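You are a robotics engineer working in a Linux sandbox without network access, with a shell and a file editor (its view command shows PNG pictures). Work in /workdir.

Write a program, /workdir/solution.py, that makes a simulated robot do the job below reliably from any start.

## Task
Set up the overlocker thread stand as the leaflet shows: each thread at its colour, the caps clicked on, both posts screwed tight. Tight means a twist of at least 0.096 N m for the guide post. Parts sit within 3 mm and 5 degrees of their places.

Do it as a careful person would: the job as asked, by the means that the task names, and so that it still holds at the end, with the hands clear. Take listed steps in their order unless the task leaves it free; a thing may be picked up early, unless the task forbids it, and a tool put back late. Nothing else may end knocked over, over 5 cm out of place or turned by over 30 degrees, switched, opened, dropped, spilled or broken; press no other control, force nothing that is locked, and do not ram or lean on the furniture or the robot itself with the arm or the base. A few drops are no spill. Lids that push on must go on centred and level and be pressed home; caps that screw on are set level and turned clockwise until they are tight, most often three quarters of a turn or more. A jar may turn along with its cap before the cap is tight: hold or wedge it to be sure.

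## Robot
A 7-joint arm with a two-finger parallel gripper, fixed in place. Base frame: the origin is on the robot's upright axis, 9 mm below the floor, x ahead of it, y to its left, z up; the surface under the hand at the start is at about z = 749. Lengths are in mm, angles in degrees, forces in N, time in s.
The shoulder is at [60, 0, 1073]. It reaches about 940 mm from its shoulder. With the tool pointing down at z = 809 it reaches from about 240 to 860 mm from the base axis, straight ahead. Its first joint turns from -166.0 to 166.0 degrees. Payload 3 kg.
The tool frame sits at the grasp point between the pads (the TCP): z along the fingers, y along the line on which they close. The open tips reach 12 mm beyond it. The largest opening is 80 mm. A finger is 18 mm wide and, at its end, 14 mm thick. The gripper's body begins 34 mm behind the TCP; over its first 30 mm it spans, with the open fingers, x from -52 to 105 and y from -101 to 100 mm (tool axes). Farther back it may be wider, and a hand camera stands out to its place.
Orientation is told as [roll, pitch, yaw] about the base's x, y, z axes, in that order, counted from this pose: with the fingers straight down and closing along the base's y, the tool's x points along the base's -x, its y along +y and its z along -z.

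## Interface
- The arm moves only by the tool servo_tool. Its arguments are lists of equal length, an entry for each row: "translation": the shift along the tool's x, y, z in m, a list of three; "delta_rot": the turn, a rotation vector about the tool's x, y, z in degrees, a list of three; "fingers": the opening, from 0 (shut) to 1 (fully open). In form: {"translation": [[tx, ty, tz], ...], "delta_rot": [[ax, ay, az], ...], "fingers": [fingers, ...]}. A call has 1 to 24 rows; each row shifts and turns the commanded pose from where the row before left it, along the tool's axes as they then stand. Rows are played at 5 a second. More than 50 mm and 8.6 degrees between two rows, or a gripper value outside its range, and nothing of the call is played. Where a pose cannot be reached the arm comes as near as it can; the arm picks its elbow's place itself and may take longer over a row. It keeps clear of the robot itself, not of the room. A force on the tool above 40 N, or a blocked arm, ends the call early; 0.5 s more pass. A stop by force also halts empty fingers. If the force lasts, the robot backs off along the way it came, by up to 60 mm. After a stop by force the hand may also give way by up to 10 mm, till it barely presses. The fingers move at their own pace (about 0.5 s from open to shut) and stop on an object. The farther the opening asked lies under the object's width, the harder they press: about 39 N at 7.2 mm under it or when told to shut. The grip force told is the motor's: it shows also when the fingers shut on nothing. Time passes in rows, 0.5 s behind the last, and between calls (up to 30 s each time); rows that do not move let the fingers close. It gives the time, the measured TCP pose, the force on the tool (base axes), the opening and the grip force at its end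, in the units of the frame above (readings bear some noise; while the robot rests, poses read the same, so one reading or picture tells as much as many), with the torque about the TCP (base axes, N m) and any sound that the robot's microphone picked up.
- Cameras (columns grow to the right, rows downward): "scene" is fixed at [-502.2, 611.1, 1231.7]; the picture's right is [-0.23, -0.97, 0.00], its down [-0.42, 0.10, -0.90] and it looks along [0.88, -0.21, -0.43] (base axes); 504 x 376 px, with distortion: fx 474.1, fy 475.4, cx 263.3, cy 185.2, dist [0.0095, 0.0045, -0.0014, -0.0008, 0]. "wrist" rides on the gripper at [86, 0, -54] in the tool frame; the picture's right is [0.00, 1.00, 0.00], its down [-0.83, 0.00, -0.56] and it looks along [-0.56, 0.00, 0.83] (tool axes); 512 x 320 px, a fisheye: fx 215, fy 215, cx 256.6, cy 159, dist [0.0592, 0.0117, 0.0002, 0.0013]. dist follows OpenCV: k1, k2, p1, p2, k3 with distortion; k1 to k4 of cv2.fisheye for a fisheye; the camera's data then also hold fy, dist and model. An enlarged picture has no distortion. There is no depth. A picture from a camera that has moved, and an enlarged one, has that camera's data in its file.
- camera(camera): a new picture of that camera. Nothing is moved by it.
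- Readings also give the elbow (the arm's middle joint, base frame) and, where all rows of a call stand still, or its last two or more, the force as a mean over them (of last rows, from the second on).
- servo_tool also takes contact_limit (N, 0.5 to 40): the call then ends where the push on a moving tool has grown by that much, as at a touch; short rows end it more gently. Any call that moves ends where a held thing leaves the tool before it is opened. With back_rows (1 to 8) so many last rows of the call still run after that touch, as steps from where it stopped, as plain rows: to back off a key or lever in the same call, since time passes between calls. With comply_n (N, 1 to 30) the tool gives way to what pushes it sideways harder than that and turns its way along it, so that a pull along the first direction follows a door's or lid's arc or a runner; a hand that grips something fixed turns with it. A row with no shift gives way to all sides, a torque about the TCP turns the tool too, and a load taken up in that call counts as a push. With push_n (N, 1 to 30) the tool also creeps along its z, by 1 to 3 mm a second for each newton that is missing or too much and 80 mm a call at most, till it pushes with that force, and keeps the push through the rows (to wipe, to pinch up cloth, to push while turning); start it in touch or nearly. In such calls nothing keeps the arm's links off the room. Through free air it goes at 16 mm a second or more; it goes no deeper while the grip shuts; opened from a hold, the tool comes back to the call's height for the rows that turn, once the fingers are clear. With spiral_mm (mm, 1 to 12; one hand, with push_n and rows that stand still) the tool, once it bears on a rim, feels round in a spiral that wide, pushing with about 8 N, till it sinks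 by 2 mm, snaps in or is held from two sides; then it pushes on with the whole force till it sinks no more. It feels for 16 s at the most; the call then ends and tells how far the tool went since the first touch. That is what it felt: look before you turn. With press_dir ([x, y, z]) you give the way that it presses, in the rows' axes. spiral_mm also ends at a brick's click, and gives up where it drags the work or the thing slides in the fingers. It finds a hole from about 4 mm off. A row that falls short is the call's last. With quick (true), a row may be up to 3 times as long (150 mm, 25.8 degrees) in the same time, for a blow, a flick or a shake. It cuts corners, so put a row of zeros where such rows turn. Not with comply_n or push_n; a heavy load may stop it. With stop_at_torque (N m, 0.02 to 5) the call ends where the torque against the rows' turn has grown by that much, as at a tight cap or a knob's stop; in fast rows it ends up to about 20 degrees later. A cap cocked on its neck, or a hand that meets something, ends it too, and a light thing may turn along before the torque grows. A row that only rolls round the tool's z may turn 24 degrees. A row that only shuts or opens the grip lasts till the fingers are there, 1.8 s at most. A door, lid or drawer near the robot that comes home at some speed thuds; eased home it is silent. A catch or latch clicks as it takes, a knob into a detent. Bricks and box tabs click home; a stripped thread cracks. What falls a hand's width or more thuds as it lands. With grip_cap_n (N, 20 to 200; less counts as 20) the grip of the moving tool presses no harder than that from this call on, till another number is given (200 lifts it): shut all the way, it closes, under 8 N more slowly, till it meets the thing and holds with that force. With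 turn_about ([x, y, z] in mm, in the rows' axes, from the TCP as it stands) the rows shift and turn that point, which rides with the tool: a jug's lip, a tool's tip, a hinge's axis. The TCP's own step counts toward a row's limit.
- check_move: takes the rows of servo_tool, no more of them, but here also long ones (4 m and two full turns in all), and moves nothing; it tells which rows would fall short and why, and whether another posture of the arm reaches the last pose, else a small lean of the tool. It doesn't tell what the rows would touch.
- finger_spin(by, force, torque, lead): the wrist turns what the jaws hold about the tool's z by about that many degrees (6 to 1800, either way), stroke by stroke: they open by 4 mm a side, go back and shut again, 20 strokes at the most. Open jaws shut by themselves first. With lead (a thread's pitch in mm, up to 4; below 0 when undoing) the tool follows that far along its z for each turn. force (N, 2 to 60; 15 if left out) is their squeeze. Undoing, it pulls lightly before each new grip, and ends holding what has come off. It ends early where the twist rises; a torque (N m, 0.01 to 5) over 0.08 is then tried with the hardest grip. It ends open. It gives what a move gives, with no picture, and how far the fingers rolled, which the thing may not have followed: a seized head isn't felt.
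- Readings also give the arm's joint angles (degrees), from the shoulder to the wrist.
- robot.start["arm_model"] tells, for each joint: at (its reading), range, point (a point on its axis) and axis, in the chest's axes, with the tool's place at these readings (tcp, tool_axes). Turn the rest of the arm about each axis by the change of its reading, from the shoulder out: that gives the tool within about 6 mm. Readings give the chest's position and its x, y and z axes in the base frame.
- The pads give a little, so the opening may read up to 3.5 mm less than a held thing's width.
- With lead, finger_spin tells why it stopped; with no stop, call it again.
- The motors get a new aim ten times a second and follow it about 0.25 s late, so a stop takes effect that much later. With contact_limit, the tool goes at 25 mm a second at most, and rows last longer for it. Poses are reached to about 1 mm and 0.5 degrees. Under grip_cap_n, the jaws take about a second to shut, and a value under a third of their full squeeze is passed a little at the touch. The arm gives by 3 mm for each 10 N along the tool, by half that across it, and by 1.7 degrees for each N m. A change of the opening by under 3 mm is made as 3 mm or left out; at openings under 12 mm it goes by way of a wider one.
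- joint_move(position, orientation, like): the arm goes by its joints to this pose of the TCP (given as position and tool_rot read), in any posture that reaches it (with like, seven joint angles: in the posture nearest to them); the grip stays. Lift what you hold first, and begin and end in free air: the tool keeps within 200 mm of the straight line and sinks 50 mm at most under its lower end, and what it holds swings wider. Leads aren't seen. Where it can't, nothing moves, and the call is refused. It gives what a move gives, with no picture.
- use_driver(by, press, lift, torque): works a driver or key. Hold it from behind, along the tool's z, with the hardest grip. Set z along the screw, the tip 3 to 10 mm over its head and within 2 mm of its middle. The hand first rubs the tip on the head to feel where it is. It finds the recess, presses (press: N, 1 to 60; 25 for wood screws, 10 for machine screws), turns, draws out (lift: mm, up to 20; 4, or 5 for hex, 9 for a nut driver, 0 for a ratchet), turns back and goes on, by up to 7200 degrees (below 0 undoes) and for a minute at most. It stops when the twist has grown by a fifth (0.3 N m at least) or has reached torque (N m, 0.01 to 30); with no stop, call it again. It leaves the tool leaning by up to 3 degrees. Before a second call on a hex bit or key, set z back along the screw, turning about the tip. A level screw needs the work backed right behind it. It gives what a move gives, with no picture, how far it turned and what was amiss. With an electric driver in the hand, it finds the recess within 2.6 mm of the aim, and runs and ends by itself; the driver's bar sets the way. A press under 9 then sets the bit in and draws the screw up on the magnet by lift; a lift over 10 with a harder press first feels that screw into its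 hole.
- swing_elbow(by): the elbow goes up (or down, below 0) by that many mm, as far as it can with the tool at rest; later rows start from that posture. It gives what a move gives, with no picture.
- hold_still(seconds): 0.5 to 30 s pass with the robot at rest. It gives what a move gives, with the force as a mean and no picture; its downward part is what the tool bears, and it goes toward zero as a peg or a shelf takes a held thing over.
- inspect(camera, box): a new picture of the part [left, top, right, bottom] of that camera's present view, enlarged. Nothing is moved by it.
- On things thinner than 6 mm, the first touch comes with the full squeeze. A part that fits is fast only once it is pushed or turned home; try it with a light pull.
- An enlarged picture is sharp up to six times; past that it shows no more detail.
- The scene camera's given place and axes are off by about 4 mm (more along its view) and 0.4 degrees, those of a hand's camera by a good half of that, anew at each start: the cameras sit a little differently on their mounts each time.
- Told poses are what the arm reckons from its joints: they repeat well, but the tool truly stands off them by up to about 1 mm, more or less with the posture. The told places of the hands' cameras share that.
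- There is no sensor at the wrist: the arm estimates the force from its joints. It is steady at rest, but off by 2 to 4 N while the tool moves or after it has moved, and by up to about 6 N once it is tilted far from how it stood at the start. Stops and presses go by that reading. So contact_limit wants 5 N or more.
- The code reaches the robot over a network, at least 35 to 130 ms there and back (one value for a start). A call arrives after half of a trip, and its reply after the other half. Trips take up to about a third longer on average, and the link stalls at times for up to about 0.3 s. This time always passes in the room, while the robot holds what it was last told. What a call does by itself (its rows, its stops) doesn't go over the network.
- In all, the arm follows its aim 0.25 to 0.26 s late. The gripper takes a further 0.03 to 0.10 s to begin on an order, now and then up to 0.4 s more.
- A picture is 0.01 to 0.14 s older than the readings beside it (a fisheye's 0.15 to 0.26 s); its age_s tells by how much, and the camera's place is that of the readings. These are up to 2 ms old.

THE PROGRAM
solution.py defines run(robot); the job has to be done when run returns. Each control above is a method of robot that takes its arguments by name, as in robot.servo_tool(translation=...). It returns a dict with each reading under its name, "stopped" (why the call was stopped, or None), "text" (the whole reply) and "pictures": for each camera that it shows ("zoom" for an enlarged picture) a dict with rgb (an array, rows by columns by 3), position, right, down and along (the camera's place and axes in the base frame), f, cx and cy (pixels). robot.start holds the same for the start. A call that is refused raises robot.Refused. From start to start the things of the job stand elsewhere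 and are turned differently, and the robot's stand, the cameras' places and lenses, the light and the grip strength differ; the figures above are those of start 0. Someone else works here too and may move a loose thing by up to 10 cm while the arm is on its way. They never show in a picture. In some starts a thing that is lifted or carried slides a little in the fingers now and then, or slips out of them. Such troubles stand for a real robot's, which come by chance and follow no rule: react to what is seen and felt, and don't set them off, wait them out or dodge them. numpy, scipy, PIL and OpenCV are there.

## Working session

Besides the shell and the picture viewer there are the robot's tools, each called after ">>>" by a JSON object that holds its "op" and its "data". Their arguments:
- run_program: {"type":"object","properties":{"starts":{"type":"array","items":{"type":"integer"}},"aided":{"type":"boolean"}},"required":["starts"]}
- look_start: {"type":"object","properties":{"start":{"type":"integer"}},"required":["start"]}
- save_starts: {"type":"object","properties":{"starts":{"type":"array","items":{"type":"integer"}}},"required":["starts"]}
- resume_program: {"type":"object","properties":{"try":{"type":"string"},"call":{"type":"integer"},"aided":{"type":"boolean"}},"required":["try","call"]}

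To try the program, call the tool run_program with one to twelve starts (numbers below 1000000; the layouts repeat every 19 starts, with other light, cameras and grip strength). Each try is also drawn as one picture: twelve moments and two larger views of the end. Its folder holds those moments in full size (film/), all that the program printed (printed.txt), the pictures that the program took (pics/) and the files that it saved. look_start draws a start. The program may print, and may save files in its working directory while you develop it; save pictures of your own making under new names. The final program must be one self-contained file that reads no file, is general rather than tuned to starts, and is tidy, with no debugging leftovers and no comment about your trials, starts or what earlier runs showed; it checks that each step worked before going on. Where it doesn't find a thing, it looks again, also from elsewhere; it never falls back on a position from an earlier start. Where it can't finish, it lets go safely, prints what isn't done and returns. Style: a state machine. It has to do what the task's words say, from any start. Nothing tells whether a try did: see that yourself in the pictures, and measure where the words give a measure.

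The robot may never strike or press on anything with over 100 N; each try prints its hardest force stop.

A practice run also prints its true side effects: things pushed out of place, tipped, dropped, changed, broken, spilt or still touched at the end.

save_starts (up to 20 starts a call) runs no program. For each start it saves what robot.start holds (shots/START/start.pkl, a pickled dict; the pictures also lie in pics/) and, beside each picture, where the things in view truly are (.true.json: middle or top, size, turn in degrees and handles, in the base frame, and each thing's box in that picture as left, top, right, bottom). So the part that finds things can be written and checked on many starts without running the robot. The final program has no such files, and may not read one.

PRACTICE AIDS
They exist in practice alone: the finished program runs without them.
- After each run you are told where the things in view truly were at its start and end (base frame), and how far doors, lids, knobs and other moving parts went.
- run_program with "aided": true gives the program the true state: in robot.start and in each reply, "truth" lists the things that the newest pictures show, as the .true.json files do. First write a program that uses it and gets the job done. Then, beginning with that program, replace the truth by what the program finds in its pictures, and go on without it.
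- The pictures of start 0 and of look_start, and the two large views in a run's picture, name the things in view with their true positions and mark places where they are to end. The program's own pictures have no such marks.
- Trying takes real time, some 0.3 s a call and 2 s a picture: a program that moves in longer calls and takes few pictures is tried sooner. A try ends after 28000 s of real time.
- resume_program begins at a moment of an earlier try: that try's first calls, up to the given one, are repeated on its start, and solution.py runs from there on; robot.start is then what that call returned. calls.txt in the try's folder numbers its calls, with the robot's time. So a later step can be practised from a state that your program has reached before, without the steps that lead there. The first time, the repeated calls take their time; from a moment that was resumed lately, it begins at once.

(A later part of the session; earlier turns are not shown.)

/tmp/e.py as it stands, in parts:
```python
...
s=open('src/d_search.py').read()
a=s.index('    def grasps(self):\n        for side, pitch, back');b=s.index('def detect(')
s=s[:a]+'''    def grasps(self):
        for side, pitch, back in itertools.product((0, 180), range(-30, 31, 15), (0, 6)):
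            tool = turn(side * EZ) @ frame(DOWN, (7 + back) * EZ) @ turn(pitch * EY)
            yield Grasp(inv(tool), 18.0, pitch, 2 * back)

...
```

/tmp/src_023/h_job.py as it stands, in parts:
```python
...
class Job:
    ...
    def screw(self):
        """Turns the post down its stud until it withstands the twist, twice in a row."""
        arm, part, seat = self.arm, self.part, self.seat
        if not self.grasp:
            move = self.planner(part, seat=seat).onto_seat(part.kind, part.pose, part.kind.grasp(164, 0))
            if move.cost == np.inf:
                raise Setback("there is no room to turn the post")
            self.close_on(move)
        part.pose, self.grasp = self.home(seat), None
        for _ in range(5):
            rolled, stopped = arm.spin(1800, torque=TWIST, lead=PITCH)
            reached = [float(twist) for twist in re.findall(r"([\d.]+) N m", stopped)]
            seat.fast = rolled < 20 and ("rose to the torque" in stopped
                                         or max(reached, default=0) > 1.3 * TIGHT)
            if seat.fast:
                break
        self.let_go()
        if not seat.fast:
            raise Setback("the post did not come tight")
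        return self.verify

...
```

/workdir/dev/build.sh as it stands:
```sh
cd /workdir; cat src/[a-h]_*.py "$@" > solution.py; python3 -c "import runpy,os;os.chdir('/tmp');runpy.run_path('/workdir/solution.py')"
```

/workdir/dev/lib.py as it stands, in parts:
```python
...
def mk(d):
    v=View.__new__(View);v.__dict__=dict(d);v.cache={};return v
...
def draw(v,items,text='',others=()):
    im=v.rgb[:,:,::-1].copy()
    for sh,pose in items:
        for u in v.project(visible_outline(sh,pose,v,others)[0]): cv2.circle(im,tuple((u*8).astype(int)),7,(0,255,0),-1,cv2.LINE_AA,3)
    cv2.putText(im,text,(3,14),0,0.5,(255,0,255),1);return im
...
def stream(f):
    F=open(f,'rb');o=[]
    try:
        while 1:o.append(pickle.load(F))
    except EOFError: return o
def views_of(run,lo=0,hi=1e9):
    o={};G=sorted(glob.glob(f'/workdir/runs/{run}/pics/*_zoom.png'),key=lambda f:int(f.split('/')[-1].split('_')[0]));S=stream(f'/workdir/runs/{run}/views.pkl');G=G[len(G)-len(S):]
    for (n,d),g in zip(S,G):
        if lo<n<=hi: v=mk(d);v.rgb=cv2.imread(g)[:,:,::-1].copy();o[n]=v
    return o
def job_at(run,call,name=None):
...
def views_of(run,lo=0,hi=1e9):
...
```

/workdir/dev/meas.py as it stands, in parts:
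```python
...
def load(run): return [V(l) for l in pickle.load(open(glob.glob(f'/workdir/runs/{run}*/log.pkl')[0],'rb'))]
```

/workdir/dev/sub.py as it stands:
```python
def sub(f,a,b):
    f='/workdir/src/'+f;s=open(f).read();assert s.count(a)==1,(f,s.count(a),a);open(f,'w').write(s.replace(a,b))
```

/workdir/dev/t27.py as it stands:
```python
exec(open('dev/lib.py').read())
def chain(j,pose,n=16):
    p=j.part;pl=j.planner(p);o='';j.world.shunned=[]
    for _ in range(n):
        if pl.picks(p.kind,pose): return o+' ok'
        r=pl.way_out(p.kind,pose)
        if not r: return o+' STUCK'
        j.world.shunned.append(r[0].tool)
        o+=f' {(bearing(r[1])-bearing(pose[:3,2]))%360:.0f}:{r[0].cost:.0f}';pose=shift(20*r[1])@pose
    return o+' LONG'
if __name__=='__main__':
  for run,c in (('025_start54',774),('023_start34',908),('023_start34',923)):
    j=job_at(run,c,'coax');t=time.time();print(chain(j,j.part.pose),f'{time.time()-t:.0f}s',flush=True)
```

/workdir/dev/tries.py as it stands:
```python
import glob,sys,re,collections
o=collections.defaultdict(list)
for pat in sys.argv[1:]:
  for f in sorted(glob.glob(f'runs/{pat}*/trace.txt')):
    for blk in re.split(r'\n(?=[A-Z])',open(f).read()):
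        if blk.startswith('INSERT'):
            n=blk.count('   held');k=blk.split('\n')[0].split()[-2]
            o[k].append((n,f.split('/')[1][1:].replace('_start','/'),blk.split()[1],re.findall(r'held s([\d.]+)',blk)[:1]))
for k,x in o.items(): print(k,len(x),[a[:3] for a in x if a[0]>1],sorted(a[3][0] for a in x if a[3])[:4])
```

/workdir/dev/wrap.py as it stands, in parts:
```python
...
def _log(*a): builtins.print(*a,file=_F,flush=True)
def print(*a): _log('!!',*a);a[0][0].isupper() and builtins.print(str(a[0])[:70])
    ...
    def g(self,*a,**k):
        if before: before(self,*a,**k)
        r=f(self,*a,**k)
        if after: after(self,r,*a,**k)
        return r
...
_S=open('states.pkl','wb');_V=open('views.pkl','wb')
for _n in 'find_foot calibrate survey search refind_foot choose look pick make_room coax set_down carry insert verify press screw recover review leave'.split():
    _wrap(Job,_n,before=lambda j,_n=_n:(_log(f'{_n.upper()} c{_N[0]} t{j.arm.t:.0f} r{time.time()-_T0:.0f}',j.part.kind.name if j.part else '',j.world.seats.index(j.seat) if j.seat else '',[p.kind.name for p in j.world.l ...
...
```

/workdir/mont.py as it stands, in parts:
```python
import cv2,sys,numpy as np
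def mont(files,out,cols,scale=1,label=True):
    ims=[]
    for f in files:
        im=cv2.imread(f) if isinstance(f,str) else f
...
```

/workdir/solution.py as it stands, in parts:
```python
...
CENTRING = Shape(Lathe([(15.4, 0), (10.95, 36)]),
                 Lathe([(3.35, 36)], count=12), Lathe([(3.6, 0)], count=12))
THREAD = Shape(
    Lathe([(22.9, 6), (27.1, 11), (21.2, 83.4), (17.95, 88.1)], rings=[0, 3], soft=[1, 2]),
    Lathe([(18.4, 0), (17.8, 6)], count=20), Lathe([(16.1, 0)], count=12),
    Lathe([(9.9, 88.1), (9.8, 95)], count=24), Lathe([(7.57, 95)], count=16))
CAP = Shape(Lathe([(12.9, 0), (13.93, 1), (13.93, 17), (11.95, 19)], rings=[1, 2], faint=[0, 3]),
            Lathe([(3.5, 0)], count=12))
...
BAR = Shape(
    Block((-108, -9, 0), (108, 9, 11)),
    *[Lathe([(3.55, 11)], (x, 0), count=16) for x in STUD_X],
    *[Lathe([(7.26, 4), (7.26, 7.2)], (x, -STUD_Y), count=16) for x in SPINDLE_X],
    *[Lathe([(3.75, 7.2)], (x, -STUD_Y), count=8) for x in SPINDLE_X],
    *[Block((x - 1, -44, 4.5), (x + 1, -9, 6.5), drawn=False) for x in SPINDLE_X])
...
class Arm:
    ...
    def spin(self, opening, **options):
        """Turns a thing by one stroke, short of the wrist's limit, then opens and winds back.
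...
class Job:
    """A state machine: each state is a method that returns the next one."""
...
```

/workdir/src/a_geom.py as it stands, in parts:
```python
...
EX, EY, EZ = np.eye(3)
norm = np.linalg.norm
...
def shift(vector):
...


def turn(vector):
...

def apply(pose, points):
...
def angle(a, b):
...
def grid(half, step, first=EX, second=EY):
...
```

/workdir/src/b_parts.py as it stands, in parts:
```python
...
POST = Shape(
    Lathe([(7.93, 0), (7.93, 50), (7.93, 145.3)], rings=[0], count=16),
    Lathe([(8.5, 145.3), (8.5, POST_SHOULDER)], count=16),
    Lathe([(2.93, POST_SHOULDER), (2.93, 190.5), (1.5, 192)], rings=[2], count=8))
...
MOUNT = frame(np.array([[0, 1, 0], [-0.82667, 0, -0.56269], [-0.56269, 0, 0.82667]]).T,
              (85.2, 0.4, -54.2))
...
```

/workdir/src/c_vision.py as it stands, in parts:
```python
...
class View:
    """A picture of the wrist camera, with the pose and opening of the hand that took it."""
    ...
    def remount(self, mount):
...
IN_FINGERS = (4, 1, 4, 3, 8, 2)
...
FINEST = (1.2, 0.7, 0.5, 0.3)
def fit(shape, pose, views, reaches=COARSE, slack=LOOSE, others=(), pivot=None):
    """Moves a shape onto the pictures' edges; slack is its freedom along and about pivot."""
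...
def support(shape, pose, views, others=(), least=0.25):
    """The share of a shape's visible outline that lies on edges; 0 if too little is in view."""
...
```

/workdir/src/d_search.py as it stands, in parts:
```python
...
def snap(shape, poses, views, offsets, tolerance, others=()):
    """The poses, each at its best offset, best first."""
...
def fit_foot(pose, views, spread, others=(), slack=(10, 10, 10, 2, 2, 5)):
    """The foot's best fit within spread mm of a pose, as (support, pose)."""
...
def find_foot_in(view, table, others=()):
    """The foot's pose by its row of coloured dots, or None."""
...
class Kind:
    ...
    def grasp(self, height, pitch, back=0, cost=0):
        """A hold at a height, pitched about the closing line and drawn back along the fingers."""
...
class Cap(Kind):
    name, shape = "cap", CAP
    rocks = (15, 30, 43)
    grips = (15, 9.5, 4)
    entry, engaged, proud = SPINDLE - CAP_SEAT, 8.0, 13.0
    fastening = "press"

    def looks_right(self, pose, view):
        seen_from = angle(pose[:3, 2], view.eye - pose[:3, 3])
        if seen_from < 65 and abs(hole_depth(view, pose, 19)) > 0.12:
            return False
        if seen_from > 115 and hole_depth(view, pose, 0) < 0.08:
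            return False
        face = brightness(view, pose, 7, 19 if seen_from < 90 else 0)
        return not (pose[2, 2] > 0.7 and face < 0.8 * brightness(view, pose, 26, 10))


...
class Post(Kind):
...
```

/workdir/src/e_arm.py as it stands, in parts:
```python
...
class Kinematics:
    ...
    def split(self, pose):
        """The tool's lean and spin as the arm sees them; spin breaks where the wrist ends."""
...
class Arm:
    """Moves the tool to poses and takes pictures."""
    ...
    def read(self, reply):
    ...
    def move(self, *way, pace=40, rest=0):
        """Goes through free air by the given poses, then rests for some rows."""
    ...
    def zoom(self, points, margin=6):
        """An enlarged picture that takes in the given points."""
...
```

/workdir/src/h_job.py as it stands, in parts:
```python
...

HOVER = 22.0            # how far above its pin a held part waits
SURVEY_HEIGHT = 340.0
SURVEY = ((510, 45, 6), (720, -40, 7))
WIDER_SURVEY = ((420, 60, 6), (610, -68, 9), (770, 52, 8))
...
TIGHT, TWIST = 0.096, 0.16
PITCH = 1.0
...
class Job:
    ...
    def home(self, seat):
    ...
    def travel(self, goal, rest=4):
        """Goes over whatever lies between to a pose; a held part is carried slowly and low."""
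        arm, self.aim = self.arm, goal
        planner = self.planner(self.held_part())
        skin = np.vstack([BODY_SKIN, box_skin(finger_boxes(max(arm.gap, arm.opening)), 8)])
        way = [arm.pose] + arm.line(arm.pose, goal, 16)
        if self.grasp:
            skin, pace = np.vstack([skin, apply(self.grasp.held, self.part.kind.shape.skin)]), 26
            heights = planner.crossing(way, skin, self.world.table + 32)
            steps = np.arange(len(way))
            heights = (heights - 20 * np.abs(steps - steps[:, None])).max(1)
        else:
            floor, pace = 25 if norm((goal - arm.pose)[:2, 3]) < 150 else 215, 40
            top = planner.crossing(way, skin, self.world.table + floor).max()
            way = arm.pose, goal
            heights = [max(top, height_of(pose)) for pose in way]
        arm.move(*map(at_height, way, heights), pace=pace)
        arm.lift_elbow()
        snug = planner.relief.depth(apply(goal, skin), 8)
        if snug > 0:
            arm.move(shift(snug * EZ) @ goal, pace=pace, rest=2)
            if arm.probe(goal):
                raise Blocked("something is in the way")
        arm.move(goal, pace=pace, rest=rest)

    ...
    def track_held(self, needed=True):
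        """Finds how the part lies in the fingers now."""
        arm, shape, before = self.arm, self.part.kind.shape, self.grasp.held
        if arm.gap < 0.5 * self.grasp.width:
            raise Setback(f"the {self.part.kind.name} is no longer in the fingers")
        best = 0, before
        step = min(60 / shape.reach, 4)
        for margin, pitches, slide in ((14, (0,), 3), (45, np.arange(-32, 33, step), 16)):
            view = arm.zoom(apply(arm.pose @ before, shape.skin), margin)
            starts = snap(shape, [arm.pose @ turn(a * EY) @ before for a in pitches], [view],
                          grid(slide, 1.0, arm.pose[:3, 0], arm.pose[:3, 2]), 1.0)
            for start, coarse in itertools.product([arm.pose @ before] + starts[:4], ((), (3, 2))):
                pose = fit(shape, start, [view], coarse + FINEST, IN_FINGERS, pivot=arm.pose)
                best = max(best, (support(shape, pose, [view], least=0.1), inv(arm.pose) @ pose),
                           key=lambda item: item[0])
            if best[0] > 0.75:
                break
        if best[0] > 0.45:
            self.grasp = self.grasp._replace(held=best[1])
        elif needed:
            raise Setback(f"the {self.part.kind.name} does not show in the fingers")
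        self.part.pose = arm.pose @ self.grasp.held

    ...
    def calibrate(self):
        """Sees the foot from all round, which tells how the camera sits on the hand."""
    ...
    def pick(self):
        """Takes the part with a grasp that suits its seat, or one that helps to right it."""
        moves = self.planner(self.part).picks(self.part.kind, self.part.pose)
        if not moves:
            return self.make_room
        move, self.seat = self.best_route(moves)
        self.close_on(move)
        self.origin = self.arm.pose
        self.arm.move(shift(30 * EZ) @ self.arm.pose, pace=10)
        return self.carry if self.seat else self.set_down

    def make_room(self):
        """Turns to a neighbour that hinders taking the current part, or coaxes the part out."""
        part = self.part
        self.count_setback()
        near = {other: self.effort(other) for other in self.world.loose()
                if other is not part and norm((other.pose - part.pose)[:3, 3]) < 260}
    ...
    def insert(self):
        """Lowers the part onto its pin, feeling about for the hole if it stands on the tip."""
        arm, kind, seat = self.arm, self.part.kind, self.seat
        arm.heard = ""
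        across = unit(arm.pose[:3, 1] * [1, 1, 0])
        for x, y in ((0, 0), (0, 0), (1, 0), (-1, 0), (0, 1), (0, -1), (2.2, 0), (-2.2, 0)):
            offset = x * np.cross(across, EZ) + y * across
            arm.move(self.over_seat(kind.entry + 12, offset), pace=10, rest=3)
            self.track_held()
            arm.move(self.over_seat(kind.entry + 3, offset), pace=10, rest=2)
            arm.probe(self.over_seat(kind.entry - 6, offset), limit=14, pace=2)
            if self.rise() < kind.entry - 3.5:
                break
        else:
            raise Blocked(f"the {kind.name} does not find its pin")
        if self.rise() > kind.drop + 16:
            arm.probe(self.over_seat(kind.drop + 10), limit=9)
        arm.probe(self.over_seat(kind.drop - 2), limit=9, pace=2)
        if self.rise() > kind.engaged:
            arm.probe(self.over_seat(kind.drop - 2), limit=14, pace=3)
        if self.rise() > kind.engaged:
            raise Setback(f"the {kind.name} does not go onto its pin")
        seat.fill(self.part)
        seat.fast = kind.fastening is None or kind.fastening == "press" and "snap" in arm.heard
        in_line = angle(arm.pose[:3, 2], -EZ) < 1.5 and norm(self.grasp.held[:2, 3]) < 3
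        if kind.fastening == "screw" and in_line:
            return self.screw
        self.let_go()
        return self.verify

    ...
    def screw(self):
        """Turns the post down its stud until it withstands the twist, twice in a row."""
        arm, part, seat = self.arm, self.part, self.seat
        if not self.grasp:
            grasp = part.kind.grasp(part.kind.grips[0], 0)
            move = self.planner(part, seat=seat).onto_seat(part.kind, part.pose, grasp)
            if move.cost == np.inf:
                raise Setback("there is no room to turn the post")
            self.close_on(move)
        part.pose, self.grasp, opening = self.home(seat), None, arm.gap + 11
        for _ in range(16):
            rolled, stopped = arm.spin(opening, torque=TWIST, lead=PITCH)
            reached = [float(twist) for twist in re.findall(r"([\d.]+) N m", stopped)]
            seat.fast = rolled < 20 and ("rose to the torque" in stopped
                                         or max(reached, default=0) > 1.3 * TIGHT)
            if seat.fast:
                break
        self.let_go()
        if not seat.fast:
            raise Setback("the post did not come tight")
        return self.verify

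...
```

```bash
cd /workdir && cat > dev/x_show.py <<'EOF'

def run(robot):
    import pickle
    class R:
        start=pickle.load(open('/workdir/runs/029_start118/start.pkl','rb'))
        def __getattr__(s,n): return getattr(robot,n)
    arm=Arm(R());arm.read(robot.start);arm.opening=0
    arm.move(arm.pose,rest=3)
    held=Post().grasp(164,0).held
    out=[]
    for m in (14,45):
        v=arm.zoom(apply(arm.pose@held,POST.skin),m);v.cache.clear();out.append(v.__dict__)
    pickle.dump((arm.pose,arm.gap,out),open('slid.pkl','wb'))
EOF
sh dev/build.sh dev/x_show.py; sed -n 1,60p src/c_vision.py; cat dev/lib.py
```

```text
# ---------------------------------------------------------------- pictures

GRAIN = np.float32(1 / 64)      # large maps are kept as small integers, in steps of this size


def colour_ratios(rgb):
    """The logarithms of red over green and of green over blue."""
    return -np.diff(np.log(rgb + 10.0))


class View:
    """A picture of the wrist camera, with the pose and opening of the hand that took it."""

    def __init__(self, picture, gap, mount, cast=None):
        self.rgb = np.asarray(picture["rgb"])
        self.f = picture["f"]
        self.centre = np.array([picture["cx"], picture["cy"]])
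        self.fisheye = picture["dist"] if picture.get("model") == "fisheye" else None
        axes = np.array([picture["right"], picture["down"], picture["along"]]).T
        self.tool = frame(rot(rotvec(axes)), picture["position"]) @ inv(MOUNT)
        self.gap, self.cast = gap, cast
        self.cache = {}
        self.remount(mount)

    def remount(self, mount):
        self.camera = self.tool @ mount
        self.eye = self.camera[:3, 3]
        self.cache.pop("open", None)

    def bend(self, theta):
        return theta * np.polyval([*self.fisheye[::-1], 1], theta ** 2)

    def project(self, points):
        local = (points - self.eye) @ self.camera[:3, :3]
        if self.fisheye is None:
            return self.centre + self.f * local[..., :2] / np.maximum(local[..., 2:], 1)
        theta = np.arctan2(norm(local[..., :2], axis=-1, keepdims=True), local[..., 2:])
        return self.centre + self.f * self.bend(theta) * unit(local[..., :2])

    def rays(self, pixels):
        flat = (pixels - self.centre) / self.f
        radius = norm(flat, axis=-1, keepdims=True)
        theta = np.arctan(radius)
        if self.fisheye is not None:
            table = np.linspace(0, 1.6, 200)
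            theta = np.interp(radius, self.bend(table), table)
        local = np.concatenate([unit(flat) * np.sin(theta), np.cos(theta)], -1)
        return local @ self.camera[:3, :3].T

    def ground(self, pixels, height):
        """Where the rays through pixels meet a level plane."""
        rays = self.rays(pixels)
        return self.eye + rays * (height - self.eye[2]) / np.minimum(rays[..., 2:], -0.05)

    def scale(self, point):
        """Pixels per mm at a point."""
        if self.fisheye is not None:
            return self.f / norm(point - self.eye)
import glob,pickle,json,sys,time
for f in sorted(glob.glob('/workdir/src/[a-z]_*.py')): exec(compile(open(f).read(),f,'exec'))
sys.path.insert(0,'/workdir')
from mont import mont
cv2.setNumThreads(1)
np.set_printoptions(precision=2,suppress=True,linewidth=170)
def mk(d):
    v=View.__new__(View);v.__dict__=dict(d);v.cache={};return v
def survey(s):
    d=pickle.load(open(glob.glob(f'/workdir/runs/0*_start{s}/survey.pkl')[0],'rb'))
    d['survey']=[mk(v) for v in d['survey']];d['cal']=[(mk(v),p) for v,p in d['cal']]
    if 'truth' not in d:
        d['truth']=json.load(open(f'/workdir/shots/{s}/pics/000_scene.true.json'))['things'];d['start']=pickle.load(open(f'/workdir/shots/{s}/start.pkl','rb'))
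    return d
def draw(v,items,text='',others=()):
    im=v.rgb[:,:,::-1].copy()
    for sh,pose in items:
        for u in v.project(visible_outline(sh,pose,v,others)[0]): cv2.circle(im,tuple((u*8).astype(int)),7,(0,255,0),-1,cv2.LINE_AA,3)
    cv2.putText(im,text,(3,14),0,0.5,(255,0,255),1);return im
SS=[0,1,3,5,6,8,9,10,11,13,15]
S2=[21,23,26,27,29,31,33,34,35,36,37]
def stream(f):
    F=open(f,'rb');o=[]
    try:
        while 1:o.append(pickle.load(F))
    except EOFError: return o
def views_of(run,lo=0,hi=1e9):
    o={};G=sorted(glob.glob(f'/workdir/runs/{run}/pics/*_zoom.png'),key=lambda f:int(f.split('/')[-1].split('_')[0]));S=stream(f'/workdir/runs/{run}/views.pkl');G=G[len(G)-len(S):]
    for (n,d),g in zip(S,G):
        if lo<n<=hi: v=mk(d);v.rgb=cv2.imread(g)[:,:,::-1].copy();o[n]=v
    return o
def job_at(run,call,name=None):
    class R: start=pickle.load(open(f'/workdir/runs/{run}/start.pkl','rb'));Refused=KeyError
    n,d=[x for x in stream(f'/workdir/runs/{run}/states.pkl') if x[1]['call']>=call and name in (None,x[0])][0]
    j=Job(R);w=j.world
    for k in 'foot table leaflet clutter spots'.split(): setattr(w,k,d[k])
    j.arm.mount=d['mount'];j.arm.pose=d['tool']
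    for p,(pose,s) in zip(w.parts,d['parts']):
        p.pose=pose
        if s is not None: w.seats[s].fill(p)
    for s,(f,dn) in zip(w.seats,d['seats']): s.fast,s.done=f,dn
    j.part=None if d['part'] is None else w.parts[d['part']];j.seat=None if d['seat'] is None else w.seats[d['seat']]
    j.grasp=d['grasp'] and Grasp(*d['grasp'])
    if 'zone' in d: w.zone=Zone.__new__(Zone);w.zone.bounds=d['zone']
    elif w.spots: w.zone=Zone((j.model.shoulder,330),(np.vstack([apply(p,s.skin[::9]) for s,p in w.things() if s is not LEAFLET]),140),(w.spots[0],40))
    if w.spots: w.top=Zone((np.vstack([apply(p,s.skin[::9]) for s,p in w.things() if s is not LEAFLET]),TILE),(w.spots[0],TILE))
    return j
_CAST={}
_views_of=views_of
def views_of(run,lo=0,hi=1e9):
    if run not in _CAST:
        d=[d for n,d in stream(f'/workdir/runs/{run}/states.pkl') if n=='survey']
        _CAST[run]=np.median(colour_ratios(np.vstack([v.sample(v.rgb,apply(d[0]['foot'],grid(50,10,2*EX))) for v in _views_of(run,0,d[0]['call']).values()])),0) if d else None
    V=_views_of(run,lo,hi)
    for v in V.values():
        if getattr(v,'cast',None) is None: v.cast=_CAST[run]
    return V
```

>>> {"op": "resume_program", "data": {"try": "038_start210", "call": 721}}

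```text
start 210: the program ran to its end; ended at 1223 s after 3 calls; force stops 0; side effects: cones post0 is still touched; picture: runs/040_start210/film.png
truly, at the start (base frame, mm): thread stand foot middle [346.0, 393.0, 813.0], turned 92.0 degrees; grey centring cone middle [582.0, 199.0, 772.0], turned -49.0 degrees; overlocker cone middle [150.0, 689.0, 802.0], turned -40.0 degrees; grey centring cone middle [682.0, 306.0, 772.0], turned -156.0 degrees; overlocker cone middle [134.0, 592.0, 802.0], turned -40.0 degrees; grey centring cone middle [663.0, 165.0, 772.0], turned -21.0 degrees; overlocker cone middle [225.0, 574.0, 802.0], turned -154.0 degrees; grey centring cone middle [719.0, 221.0, 772.0], turned -133.0 degrees; overlocker cone middle [-11.0, 731.0, 772.0], turned 28.0 degrees; thread guide bar middle [533.0, 149.0, 768.0], turned -42.0 degrees; white spindle cap middle [-47.0, 540.0, 758.0], turned -117.0 degrees; white spindle cap middle [54.0, 584.0, 764.0], turned 133.0 degrees; white spindle cap middle [123.0, 499.0, 764.0], turned -1.0 degrees; white spindle cap middle [100.0, 421.0, 758.0], turned -77.0 degrees; guide post middle [622.0, 322.0, 850.0], turned -42.0 degrees; guide post middle [696.0, 255.0, 850.0], turned -42.0 degrees
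truly, at the end (base frame, mm): thread stand foot middle [346.0, 393.0, 813.0], turned 92.0 degrees; overlocker cone middle [356.0, 294.0, 814.0], turned 141.0 degrees; overlocker cone middle [353.0, 359.0, 814.0], turned 87.0 degrees; overlocker cone middle [351.0, 425.0, 814.0], turned -145.0 degrees; overlocker cone middle [349.0, 491.0, 814.0], turned -133.0 degrees; thread guide bar middle [533.0, 149.0, 768.0], turned -42.0 degrees; white spindle cap middle [350.0, 426.0, 872.0], turned -17.0 degrees; white spindle cap middle [355.0, 294.0, 872.0], turned -85.0 degrees; white spindle cap middle [352.0, 360.0, 872.0], turned 7.0 degrees; white spindle cap middle [348.0, 492.0, 872.0], turned 5.0 degrees; guide post middle [621.0, 321.0, 861.0], turned -44.0 degrees; guide post middle [696.0, 255.0, 850.0], turned -42.0 degrees; parts board middle [602.0, 225.0, 759.0], turned -42.0 degrees; leaflet middle [575.0, 635.0, 881.0], turned -29.0 degrees
```

```bash
cd /workdir && cat > dev/t44.py <<'EOF'
exec(open('dev/lib.py').read())
import os
if not os.path.exists('/tmp/m210.pkl'):
    P=sorted(glob.glob('runs/038_start210/pics/*zoom.png'),key=lambda s:int(s.split('/')[-1].split('_')[0]))[:8]
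    V=[]
    for p in P:
        d=json.load(open(p[:-3]+'json'));d['rgb']=cv2.imread(p)[:,:,::-1].copy();V.append(View(d,80,MOUNT))
    foot=find_foot_in(V[0],749)
    S=[(v,fit_foot(foot,[v],12)) for v in V[1:]]
    m=calibrate(MOUNT,foot,[(v,p) for v,(s,p) in S if s>.7]);print(m[2]);pickle.dump(m[0],open('/tmp/m210.pkl','wb'))
mount=pickle.load(open('/tmp/m210.pkl','rb'))
pose,gap,vs=pickle.load(open('runs/040_start210/slid.pkl','rb'))
vs=[mk(v) for v in vs]
for v in vs:v.remount(mount)
j=job_at('029_start118',640)
j.arm.pose,j.arm.gap=pose,gap;j.grasp=Post().grasp(164,0);it=iter(vs);j.arm.zoom=lambda *a:(print('zoom'),next(it))[1]
h=j.grasp.held
print([round(support(POST,fit(POST,pose@shift(z*EZ)@h,vs[:1],FINEST,IN_FINGERS,pivot=pose),vs[:1],least=.1),2) for z in range(0,28,2)])
t=time.time();j.track_held();print(j.grasp.held[:3,3],time.time()-t)
ims=[draw(vs[0],[]),draw(vs[0],[(POST,pose@h)]),draw(vs[0],[(POST,j.part.pose)])]
cv2.imwrite('/tmp/a.png',np.hstack([cv2.resize(i,None,fx=500/i.shape[0],fy=500/i.shape[0]) for i in ims]))
EOF
python3 dev/t44.py
```

```text
0.32946121668916817
[0.62, 0.62, 0.64, 0.63, 0.57, 0.61, 0.6, 0.62, 0.62, 0.69, 0.79, 0.63, 0.62, 0.61]
zoom
zoom
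[ -5.47   1.67 181.2 ] 0.5943844318389893
```

View /tmp/a.png

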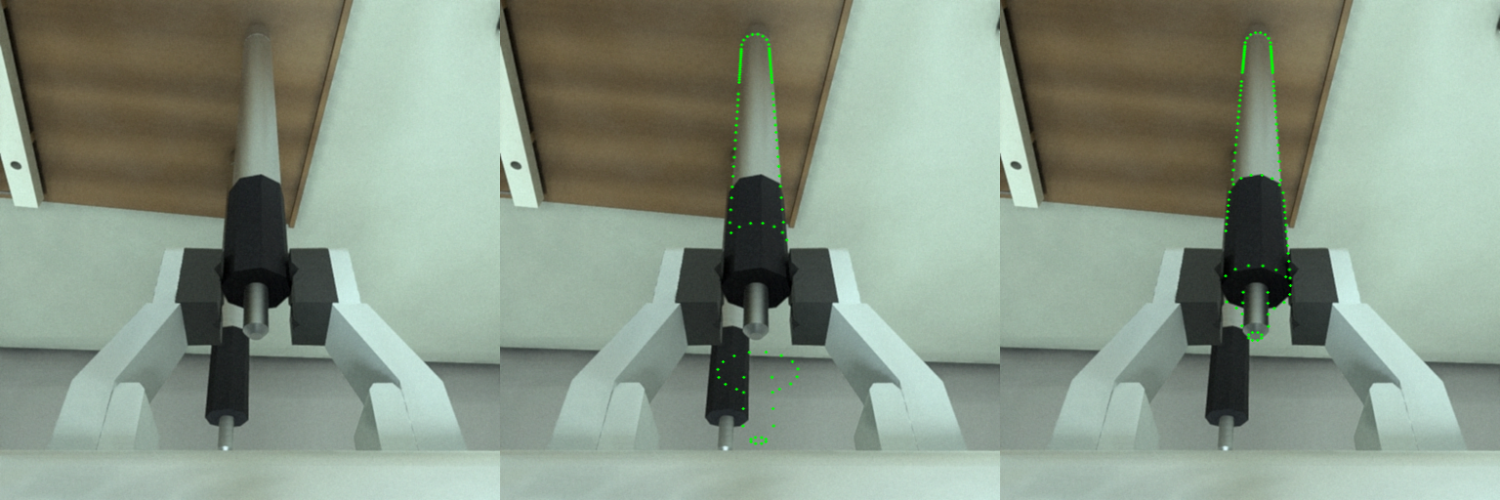

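```bash
cd /workdir && cat > /tmp/ed.py <<'EOF'
exec(open('dev/sub.py').read())
sub('h_job.py', '''        step = min(60 / shape.reach, 4)
        for margin, pitches, slide in ((14, (0,), 3), (45, np.arange(-32, 33, step), 16)):
            view = arm.zoom(apply(arm.pose @ before, shape.skin), margin)
            starts = snap(shape, [arm.pose @ turn(a * EY) @ before for a in pitches], [view],
                          grid(slide, 1.0, arm.pose[:3, 0], arm.pose[:3, 2]), 1.0)
''', '''        step, far = min(60 / shape.reach, 4), max(16, 0.3 * shape.reach)
        sags = np.arange(far)[:, None] * -EZ
        for margin, pitches, slide in ((14, (0,), 3), (45, np.arange(-32, 33, step), far)):
            view = arm.zoom(apply(arm.pose @ before, shape.skin), margin)
            slides = np.vstack([grid(slide, 1.0, arm.pose[:3, 0], arm.pose[:3, 2]), sags])
            starts = snap(shape, [arm.pose @ turn(a * EY) @ before for a in pitches], [view],
                          slides, 1.0)
''')
sub('h_job.py', '''        self.origin = self.arm.pose
        self.arm.move(shift(30 * EZ) @ self.arm.pose, pace=10)
        return self.carry if self.seat else self.set_down
''', '''        self.origin = self.arm.pose
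        return self.lift

    def lift(self):
        """Draws the part straight up off any peg and sees how it hangs before going sideways."""
        self.arm.move(shift(LIFT * EZ) @ self.origin, pace=10, rest=3)
        self.track_held(needed=False)
        return self.carry if self.seat else self.set_down
''')
sub('h_job.py', '''HOVER = 22.0            # how far above its pin a held part waits
''', '''HOVER = 22.0            # how far above its pin a held part waits
LIFT = 50.0             # clears the trays' pegs even if the part slides to the end of the grip
''')
sub('h_job.py', 'self.world.table + 32)', 'self.world.table + LIFT)')
sub('h_job.py', '''        in_line = angle(arm.pose[:3, 2], -EZ) < 1.5 and norm(self.grasp.held[:2, 3]) < 3
        if kind.fastening == "screw" and in_line:
''', '''        in_line = angle(arm.pose[:3, 2], -EZ) < 1.5 and norm(self.grasp.held[:2, 3]) < 3
        if kind.fastening == "screw" and in_line and self.grasp.held[2, 3] < kind.grips[0] + 9:
''')
sub('d_search.py', 'grips = (15, 9.5, 4)', 'grips = (17.5, 9.5, 4)')
EOF
python3 /tmp/ed.py; sed -i 's/look pick make_room/look pick lift make_room/' dev/wrap.py; python3 dev/t44.py; cat > dev/t45.py <<'EOF'
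exec(open('dev/lib.py').read())
from multiprocessing import Pool
def f(run):
    S=stream(f'runs/{run}/states.pkl');V=views_of(run);o=[]
    for (n,a),(m,b) in zip(S,S[1:]):
        if n=='carry' and m=='insert':
            vs=[V[k] for k in sorted(V) if a['call']<k<=b['call']][:-1]
            if len(vs)!=1: continue
            j=job_at(run,a['call'],'carry');j.arm.pose=b['tool'];j.arm.gap=vs[0].gap;j.arm.zoom=lambda *a:vs[0]
            j.track_held();o.append(round(float(norm((j.grasp.held-b['grasp'][0])[:3,3])),1))
    return run,o
for r in Pool(4).map(f,[g.split('/')[-1] for g in sorted(glob.glob('runs/029*')+glob.glob('runs/026*'))]): print(r[0],len(r[1]),sorted(r[1])[-4:])
EOF
python3 dev/t45.py; head -30 dev/t34.py
```

```text
[0.62, 0.62, 0.64, 0.63, 0.57, 0.61, 0.6, 0.62, 0.62, 0.69, 0.79, 0.63, 0.62, 0.61]
zoom
[  0.86   1.5  183.64] 0.09822607040405273
026_start102 15 [0.0, 0.0, 0.0, 0.0]
026_start104 15 [0.0, 0.0, 0.0, 0.0]
026_start107 15 [0.0, 0.0, 0.0, 0.0]
026_start109 0 []
026_start111 19 [0.0, 0.0, 0.0, 0.0]
026_start112 15 [0.0, 0.0, 0.0, 0.0]
029_start114 15 [0.0, 0.0, 0.0, 0.0]
029_start115 15 [0.0, 0.0, 0.0, 0.0]
029_start116 15 [0.0, 0.0, 0.0, 0.0]
029_start117 15 [0.0, 0.0, 0.0, 0.0]
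029_start118 15 [0.0, 0.0, 0.0, 0.0]
029_start119 15 [0.0, 0.0, 0.0, 0.0]
029_start120 15 [0.0, 0.0, 0.0, 0.0]
# Monte Carlo: dropped small parts on and about the foot
__name__='x';exec(open('dev/t27.py').read())
RUNS='026_start102 026_start104 026_start107 026_start111 026_start112 018_start24 018_start25 018_start46 018_start48 025_start50 025_start41 025_start38'.split()
def cases(which,n,seed=0):
    r=np.random.default_rng(seed)
    for run in RUNS:
        S=[d for nm,d in stream(f'runs/{run}/states.pkl') if nm=='carry' and d['seat']//4==which and d['seat']<14]
        for _ in range(n):
            d=S[r.integers(len(S))];j=job_at(run,d['call'],'carry');j.grasp=None;w=j.world;p=j.part;k=p.kind;pl=j.planner(p)
            while 1:
                on=r.random()<0.75
                loc=np.array([r.uniform(-135,135),r.uniform(-52,62),0]) if on else np.array([r.uniform(-170,170),r.uniform(-90,100),-PLATE])
                tip=r.choice([0,180,k.lying,k.lying] if which==2 else [0,k.lying,k.lying,k.lying])
                pose=resting(k.shape,apply(w.foot,loc),tip,r.uniform(0,360))
                if pl.relief.depth(apply(pose,k.shape.skin),1)<2: break
            yield run,j,pose,loc,tip
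if len(sys.argv)>2:
  res=collections.Counter();t=time.time()
  for run,j,pose,loc,tip in cases(int(sys.argv[1]),int(sys.argv[2])):
    c=chain(j,pose,8);res['direct' if c==' ok' else c.split()[-1]]+=1
    if not c.endswith('ok'): print(run,j.world.seats.index(j.seat),loc.round(),tip,round(bearing((inv(j.world.foot)@pose)[:3,2])),'robot at',round(bearing(apply(inv(j.world.foot),j.model.shoulder))),c,flush=True)
  print(res,time.time()-t)
```

```bash
cd /workdir && grep -n "def lift\b\|def lift(" src/*.py; (timeout 500 python3 dev/t34.py 2 4 | tail -8) > /tmp/new.txt &
cd /workdir && sed 's/^RUNS=/Cap.grips=(15,9.5,4);RUNS=/' dev/t34.py > /tmp/t34old.py && timeout 500 python3 /tmp/t34old.py 2 4 | tail -8 > /tmp/old.txt; wait; echo OLD; cat /tmp/old.txt; echo NEW; cat /tmp/new.txt
cat > dev/slide.py <<'EOF'

# ======== development: the part ends up lower in the fingers than planned
_close=Job.close_on
def close_on(j,move):
    d={POST:19,THREAD:10,CENTRING:8,CAP:4,BAR:3}[j.part.kind.shape] if move.grasp.pitch==0 and move.grasp.cost==0 else 0
    _log('   FORCED SLIDE',d)
    _close(j,move._replace(tool=shift(d*EZ)@move.tool) if not j.part.seat else move)
Job.close_on=close_on
EOF
sh dev/build.sh dev/wrap.py dev/slide.py && python3 -m py_compile solution.py
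```

```text
src/h_job.py:401:    def lift(self):
OLD
026_start104 10 [-92. -80. -18.] 0.0 -59 robot at 79  STUCK
026_start104 11 [ 8. 38.  0.] 90.0 26 robot at 79  STUCK
026_start112 9 [-133.   36.    0.] 0.0 -16 robot at 148  STUCK
025_start41 10 [ 60. -35.   0.] 180.0 166 robot at 164  STUCK
Counter({'direct': 38, 'ok': 6, 'STUCK': 4}) 21.120246648788452
NEW
026_start104 10 [-92. -80. -18.] 0.0 -59 robot at 79  STUCK
026_start104 11 [ 8. 38.  0.] 90.0 26 robot at 79  STUCK
025_start41 10 [ 60. -35.   0.] 180.0 166 robot at 164  STUCK
Counter({'direct': 39, 'ok': 6, 'STUCK': 3}) 21.147982120513916
```

>>> {"op": "run_program", "data": {"starts": [210,209,206,201]}}

```text
start 210: the program ran to its end; ended at 1501 s after 845 calls; force stops 0; side effects: none; picture: runs/041_start210/film.png
truly, at the start (base frame, mm): thread stand foot middle [346.0, 393.0, 813.0], turned 92.0 degrees; grey centring cone middle [582.0, 199.0, 772.0], turned -49.0 degrees; overlocker cone middle [150.0, 689.0, 802.0], turned -40.0 degrees; grey centring cone middle [682.0, 306.0, 772.0], turned -156.0 degrees; overlocker cone middle [134.0, 592.0, 802.0], turned -40.0 degrees; grey centring cone middle [663.0, 165.0, 772.0], turned -21.0 degrees; overlocker cone middle [225.0, 574.0, 802.0], turned -154.0 degrees; grey centring cone middle [719.0, 221.0, 772.0], turned -133.0 degrees; overlocker cone middle [-11.0, 731.0, 772.0], turned 28.0 degrees; thread guide bar middle [533.0, 149.0, 768.0], turned -42.0 degrees; white spindle cap middle [-47.0, 540.0, 758.0], turned -117.0 degrees; white spindle cap middle [54.0, 584.0, 764.0], turned 133.0 degrees; white spindle cap middle [123.0, 499.0, 764.0], turned -1.0 degrees; white spindle cap middle [100.0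, 421.0, 758.0], turned -77.0 degrees; guide post middle [622.0, 322.0, 850.0], turned -42.0 degrees; guide post middle [696.0, 255.0, 850.0], turned -42.0 degrees
truly, at the end (base frame, mm): thread stand foot middle [346.0, 393.0, 813.0], turned 92.0 degrees; overlocker cone middle [356.0, 294.0, 814.0], turned -114.0 degrees; overlocker cone middle [354.0, 360.0, 814.0], turned 74.0 degrees; overlocker cone middle [351.0, 425.0, 814.0], turned -79.0 degrees; overlocker cone middle [349.0, 492.0, 814.0], turned -145.0 degrees; thread guide bar middle [325.0, 391.0, 952.0], turned 92.0 degrees; white spindle cap middle [347.0, 492.0, 872.0], turned -111.0 degrees; white spindle cap middle [350.0, 426.0, 872.0], turned 151.0 degrees; white spindle cap middle [355.0, 294.0, 872.0], turned 44.0 degrees; white spindle cap middle [352.0, 360.0, 872.0], turned 59.0 degrees; guide post middle [302.0, 325.0, 862.0], turned 60.0 degrees; guide post middle [298.0, 457.0, 862.0], turned 63.0 degrees; leaflet middle [575.0, 635.0, 881.0], turned -29.0 degrees; parts board middle [602.0, 225.0, 759.0], turned -42.0 degrees
The thread stand is set up.

start 209: the program ran to its end; ended at 1462 s after 823 calls; force stops 0; side effects: none; picture: runs/041_start209/film.png
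truly, at the start (base frame, mm): thread stand foot middle [347.0, 439.0, 806.0], turned 59.0 degrees; grey centring cone middle [591.0, 183.0, 765.0], turned -163.0 degrees; overlocker cone middle [148.0, 758.0, 795.0], turned -178.0 degrees; grey centring cone middle [604.0, 339.0, 762.0], turned -129.0 degrees; overlocker cone middle [230.0, 703.0, 795.0], turned 110.0 degrees; grey centring cone middle [694.0, 81.0, 765.0], turned -68.0 degrees; overlocker cone middle [272.0, 623.0, 795.0], turned -41.0 degrees; grey centring cone middle [536.0, 305.0, 759.0], turned 41.0 degrees; overlocker cone middle [136.0, 611.0, 795.0], turned 135.0 degrees; thread guide bar middle [565.0, 107.0, 761.0], turned -43.0 degrees; white spindle cap middle [25.0, 614.0, 757.0], turned 125.0 degrees; white spindle cap middle [72.0, 540.0, 757.0], turned 34.0 degrees; white spindle cap middle [110.0, 499.0, 757.0], turned -176.0 degrees; white spindle cap middle [215.0, 546.0, 757.0], turned -12.0 degrees; guide post middle [658.0, 277.0, 843.0], turned -43.0 degrees; guide post middle [731.0, 208.0, 843.0], turned -43.0 degrees
truly, at the end (base frame, mm): thread stand foot middle [346.0, 439.0, 806.0], turned 59.0 degrees; overlocker cone middle [299.0, 351.0, 807.0], turned -175.0 degrees; overlocker cone middle [333.0, 407.0, 807.0], turned 52.0 degrees; overlocker cone middle [367.0, 465.0, 807.0], turned -102.0 degrees; overlocker cone middle [402.0, 522.0, 807.0], turned -102.0 degrees; thread guide bar middle [327.0, 451.0, 945.0], turned 59.0 degrees; white spindle cap middle [300.0, 352.0, 865.0], turned 154.0 degrees; white spindle cap middle [334.0, 409.0, 865.0], turned -39.0 degrees; white spindle cap middle [368.0, 465.0, 865.0], turned 85.0 degrees; white spindle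 cap middle [402.0, 522.0, 865.0], turned 176.0 degrees; guide post middle [273.0, 407.0, 855.0], turned -68.0 degrees; guide post middle [341.0, 520.0, 855.0], turned -95.0 degrees
The thread stand is set up.

start 206: the program ran to its end; ended at 1483 s after 828 calls; force stops 0; side effects: none; picture: runs/041_start206/film.png
truly, at the start (base frame, mm): thread stand foot middle [396.0, 505.0, 798.0], turned 55.0 degrees; grey centring cone middle [564.0, 368.0, 757.0], turned 28.0 degrees; overlocker cone middle [312.0, 749.0, 786.0], turned -32.0 degrees; grey centring cone middle [715.0, 321.0, 757.0], turned -111.0 degrees; overlocker cone middle [229.0, 672.0, 786.0], turned -48.0 degrees; grey centring cone middle [628.0, 264.0, 757.0], turned -150.0 degrees; overlocker cone middle [325.0, 644.0, 786.0], turned 23.0 degrees; grey centring cone middle [661.0, 212.0, 754.0], turned 25.0 degrees; overlocker cone middle [89.0, 703.0, 786.0], turned -52.0 degrees; thread guide bar middle [494.0, 240.0, 752.0], turned -46.0 degrees; white spindle cap middle [200.0, 789.0, 748.0], turned 153.0 degrees; white spindle cap middle [132.0, 653.0, 748.0], turned -48.0 degrees; white spindle cap middle [153.0, 611.0, 748.0], turned -66.0 degrees; white spindle cap middle [262.0, 592.0, 748.0], turned -66.0 degrees; guide post middle [595.0, 406.0, 835.0], turned -46.0 degrees; guide post middle [664.0, 334.0, 835.0], turned -46.0 degrees
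truly, at the end (base frame, mm): thread stand foot middle [396.0, 506.0, 798.0], turned 55.0 degrees; overlocker cone middle [345.0, 422.0, 798.0], turned 60.0 degrees; overlocker cone middle [380.0, 475.0, 798.0], turned -30.0 degrees; overlocker cone middle [418.0, 529.0, 798.0], turned -103.0 degrees; overlocker cone middle [457.0, 585.0, 798.0], turned 19.0 degrees; thread guide bar middle [379.0, 518.0, 936.0], turned 55.0 degrees; white spindle cap middle [457.0, 584.0, 857.0], turned -169.0 degrees; white spindle cap middle [381.0, 476.0, 857.0], turned -20.0 degrees; white spindle cap middle [344.0, 421.0, 857.0], turned 79.0 degrees; white spindle cap middle [419.0, 530.0, 857.0], turned -4.0 degrees; guide post middle [321.0, 477.0, 847.0], turned -154.0 degrees; guide post middle [396.0, 586.0, 847.0], turned 60.0 degrees; parts board middle [568.0, 311.0, 744.0], turned -46.0 degrees; leaflet middle [587.0, 740.0, 865.0], turned -41.0 degrees
The thread stand is set up.

start 201: the program ran to its end; ended at 1473 s after 797 calls; force stops 0; side effects: none; picture: runs/041_start201/film.png
truly, at the start (base frame, mm): thread stand foot middle [328.0, 488.0, 803.0], turned 72.0 degrees; grey centring cone middle [467.0, 394.0, 760.0], turned 132.0 degrees; overlocker cone middle [90.0, 570.0, 791.0], turned -128.0 degrees; grey centring cone middle [512.0, 442.0, 759.0], turned -159.0 degrees; overlocker cone middle [191.0, 593.0, 791.0], turned 143.0 degrees; grey centring cone middle [537.0, 292.0, 762.0], turned -73.0 degrees; overlocker cone middle [254.0, 669.0, 791.0], turned 34.0 degrees; grey centring cone middle [633.0, 194.0, 760.0], turned 132.0 degrees; overlocker cone middle [50.0, 758.0, 791.0], turned 119.0 degrees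; thread guide bar middle [465.0, 218.0, 757.0], turned -47.0 degrees; white spindle cap middle [-17.0, 712.0, 751.0], turned 117.0 degrees; white spindle cap middle [26.0, 607.0, 753.0], turned -39.0 degrees; white spindle cap middle [4.0, 540.0, 747.0], turned 120.0 degrees; white spindle cap middle [150.0, 647.0, 753.0], turned -136.0 degrees; guide post middle [568.0, 382.0, 840.0], turned -47.0 degrees; guide post middle [637.0, 309.0, 840.0], turned -47.0 degrees
truly, at the end (base frame, mm): thread stand foot middle [328.0, 489.0, 803.0], turned 72.0 degrees; overlocker cone middle [302.0, 392.0, 803.0], turned -100.0 degrees; overlocker cone middle [321.0, 456.0, 803.0], turned 2.0 degrees; overlocker cone middle [343.0, 517.0, 803.0], turned 138.0 degrees; overlocker cone middle [364.0, 580.0, 803.0], turned 56.0 degrees; thread guide bar middle [307.0, 496.0, 942.0], turned 72.0 degrees; white spindle cap middle [343.0, 518.0, 862.0], turned -147.0 degrees; white spindle cap middle [364.0, 581.0, 862.0], turned -53.0 degrees; white spindle cap middle [322.0, 456.0, 862.0], turned -126.0 degrees; white spindle cap middle [301.0, 393.0, 862.0], turned -152.0 degrees; guide post middle [305.0, 566.0, 852.0], turned -48.0 degrees; guide post middle [263.0, 441.0, 852.0], turned -110.0 degrees; leaflet middle [499.0, 741.0, 871.0], turned -33.0 degrees; parts board middle [540.0, 287.0, 749.0], turned -47.0 degrees
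The thread stand is set up.
```

```bash
cd /workdir && python3 - <<'EOF'
import glob,re
for f in sorted(glob.glob('runs/041*/trace.txt')):
    T=open(f).read();o=[]
    for blk in re.split(r'\n(?=[A-Z])',T):
        h=blk.split('\n')[0]
        if h.startswith('PICK'): d=re.findall(r'FORCED SLIDE (\d+)',blk)
        m=re.findall(r'held s([\d.]+) moved ([\d.]+)',blk)
        if h.startswith('LIFT') and m: o.append(f'| {d[0]}:{m[0][1]}')
        if h.startswith('CARRY') and m: o.append(f'+{m[0][1]}')
    print(f.split('/')[1],*o);print(re.findall(r'!! (.{0,60})',T),re.findall(r'spin \((\d+)\.\d+, .the',T))
EOF
python3 dev/tries.py 041; sh dev/build.sh && python3 -c "import solution" && cp solution.py dev/clean_042.py && awk 'length>100' solution.py | wc -l; grep -n "open(\|pickle\|_log\|truth" solution.py
```

```text
041_start201 | 8:8.1 +0.3 | 8:8.1 +0.5 | 8:8.1 +0.4 | 8:14.5 +0.3 | 10:10.1 +0.5 | 10:9.9 +0.6 | 10:10.0 +0.4 | 10:10.1 +0.3 | 4:4.4 +0.6 | 4:3.6 +0.5 | 0:0.3 +0.8 | 4:4.0 +0.4 | 19:18.5 +0.5 | 19:19.0 +0.5 | 3:3.2 +0.1
['The thread stand is set up.'] ['109', '2', '133', '2']
041_start206 | 8:7.8 +0.3 | 8:8.0 | 0:0.5 +0.2 | 0:0.8 +0.7 | 8:7.9 +0.7 | 10:10.6 +0.6 | 10:10.0 +0.2 | 10:10.2 +0.3 | 10:10.4 +0.7 | 4:4.2 +0.8 | 4:4.3 +0.5 | 4:4.0 +0.4 | 0:0.3 +0.3 | 19:18.9 +0.8 | 19:19.1 +0.6 | 3:2.9 +0.5
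['carry: stopped in row 11: the held thing left the tool; the ', 'The thread stand is set up.'] ['110', '2', '22', '2']
041_start209 | 8:8.5 +0.6 | 8:8.3 +0.3 | 8:8.8 +0.5 | 0:0.6 +0.5 | 10:10.5 +0.4 | 10:10.4 +0.6 | 10:10.3 +0.1 | 10:10.0 +0.7 | 4:4.4 +0.4 | 4:4.0 +0.3 | 4:4.0 +0.5 | 4:4.3 +0.4 | 19:19.0 +0.6 | 19:18.9 +0.2 | 3:2.4 +0.8
['pick: the centring cone is not where it was', 'The thread stand is set up.'] ['156', '2', '86', '2']
041_start210 | 8:7.3 +0.6 | 8:7.4 +0.7 | 0:0.6 +0.3 | 0:2.1 +0.4 | 10:10.0 +0.3 | 10:9.8 +0.3 | 10:9.8 +0.5 | 0:0.6 | 0:1.4 +5.1 | 4:3.7 +0.3 | 4:4.1 +0.9 | 4:3.5 +0.3 | 4:3.5 +0.4 | 19:16.8 +0.7 | 19:17.3 +0.6 | 3:2.7 +5.2
['The thread stand is set up.'] ['22', '2', '2']
cone 16 [] ['0.90', '0.91', '0.92', '0.93']
thread 16 [] ['0.82', '0.84', '0.86', '0.86']
cap 16 [] ['0.85', '0.90', '0.91', '0.91']
post 8 [(3, '41/209', 'c629'), (2, '41/210', 'c735')] ['0.79', '0.83', '0.87', '0.87']
bar 4 [] ['0.82', '0.82', '0.82', '0.88']
0
```

```bash
cd /workdir && grep "spin" runs/041_start210/trace.txt | cut -c1-95 | tail -11; cat > /tmp/ed.py <<'EOF'
exec(open('dev/sub.py').read())
sub('h_job.py', '''        part.pose, self.grasp, opening = self.home(seat), None, arm.gap + 11
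        for _ in range(16):
            rolled, stopped = arm.spin(opening, torque=TWIST, lead=PITCH)
            reached = [float(twist) for twist in re.findall(r"([\\d.]+) N m", stopped)]
            seat.fast = rolled < 20 and ("rose to the torque" in stopped
                                         or max(reached, default=0) > 1.3 * TIGHT)
            if seat.fast:
''', '''        part.pose, self.grasp = self.home(seat), None
        opening, withstood = arm.gap + 11, 0
        for _ in range(16):
            rolled, stopped = arm.spin(opening, torque=TWIST, lead=PITCH)
            reached = [float(twist) for twist in re.findall(r"([\\d.]+) N m", stopped)]
            firm = "rose to the torque" in stopped or max(reached, default=0) > 1.3 * TIGHT
            withstood = withstood + 1 if firm else 0
            seat.fast = withstood >= 2 and rolled < 20
            if seat.fast:
''')
EOF
python3 /tmp/ed.py; sh dev/build.sh && python3 -c "import solution" && cp solution.py dev/clean_042.py && grep -n -A26 "def screw" solution.py | tail -18
```

```text
   spin (22.0, 'the twist at the wrist rose to the torque asked for') [301.8 325.3 931.1] [2. 2
   spin (2.0, 'the twist at the wrist rose to the torque asked for') [301.6 325.5 931.1] [2.  1
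   spin (20.0, '') [297.7 457.5 934.8] [2.2 1.  0.9]
   spin (200.0, '') [296.3 457.5 933.7] [1.2 1.5 1.2]
   spin (200.0, '') [296.4 457.9 933.5] [2.2 1.1 2.9]
   spin (200.0, '') [296.  456.4 933.2] [0.9 1.6 1.1]
   spin (200.0, '') [297.1 457.5 933.4] [1.8 1.6 1.6]
   spin (200.0, '') [297.  457.6 932.8] [3.  1.7 1. ]
   spin (200.0, '') [296.7 457.7 932.6] [1.3 1.9 1.6]
   spin (200.0, '') [296.1 457.  931.8] [2.4 2.  1.6]
   spin (2.0, 'the twist at the wrist rose to the torque asked for') [295.2 456.6 932. ] [0.2 1
2145-        part.pose, self.grasp = self.home(seat), None
2146-        opening, withstood = arm.gap + 11, 0
2147-        for _ in range(16):
2148-            rolled, stopped = arm.spin(opening, torque=TWIST, lead=PITCH)
2149-            reached = [float(twist) for twist in re.findall(r"([\d.]+) N m", stopped)]
2150-            firm = "rose to the torque" in stopped or max(reached, default=0) > 1.3 * TIGHT
2151-            withstood = withstood + 1 if firm else 0
2152-            seat.fast = withstood >= 2 and rolled < 20
2153-            if seat.fast:
2154-                break
2155-        self.let_go()
2156-        if not seat.fast:
2157-            raise Setback("the post did not come tight")
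2158-        return self.verify
2159-
2160-    # ------------------------------------------------------------ states: mending and ending
2161-
2162-    def recover(self):
```

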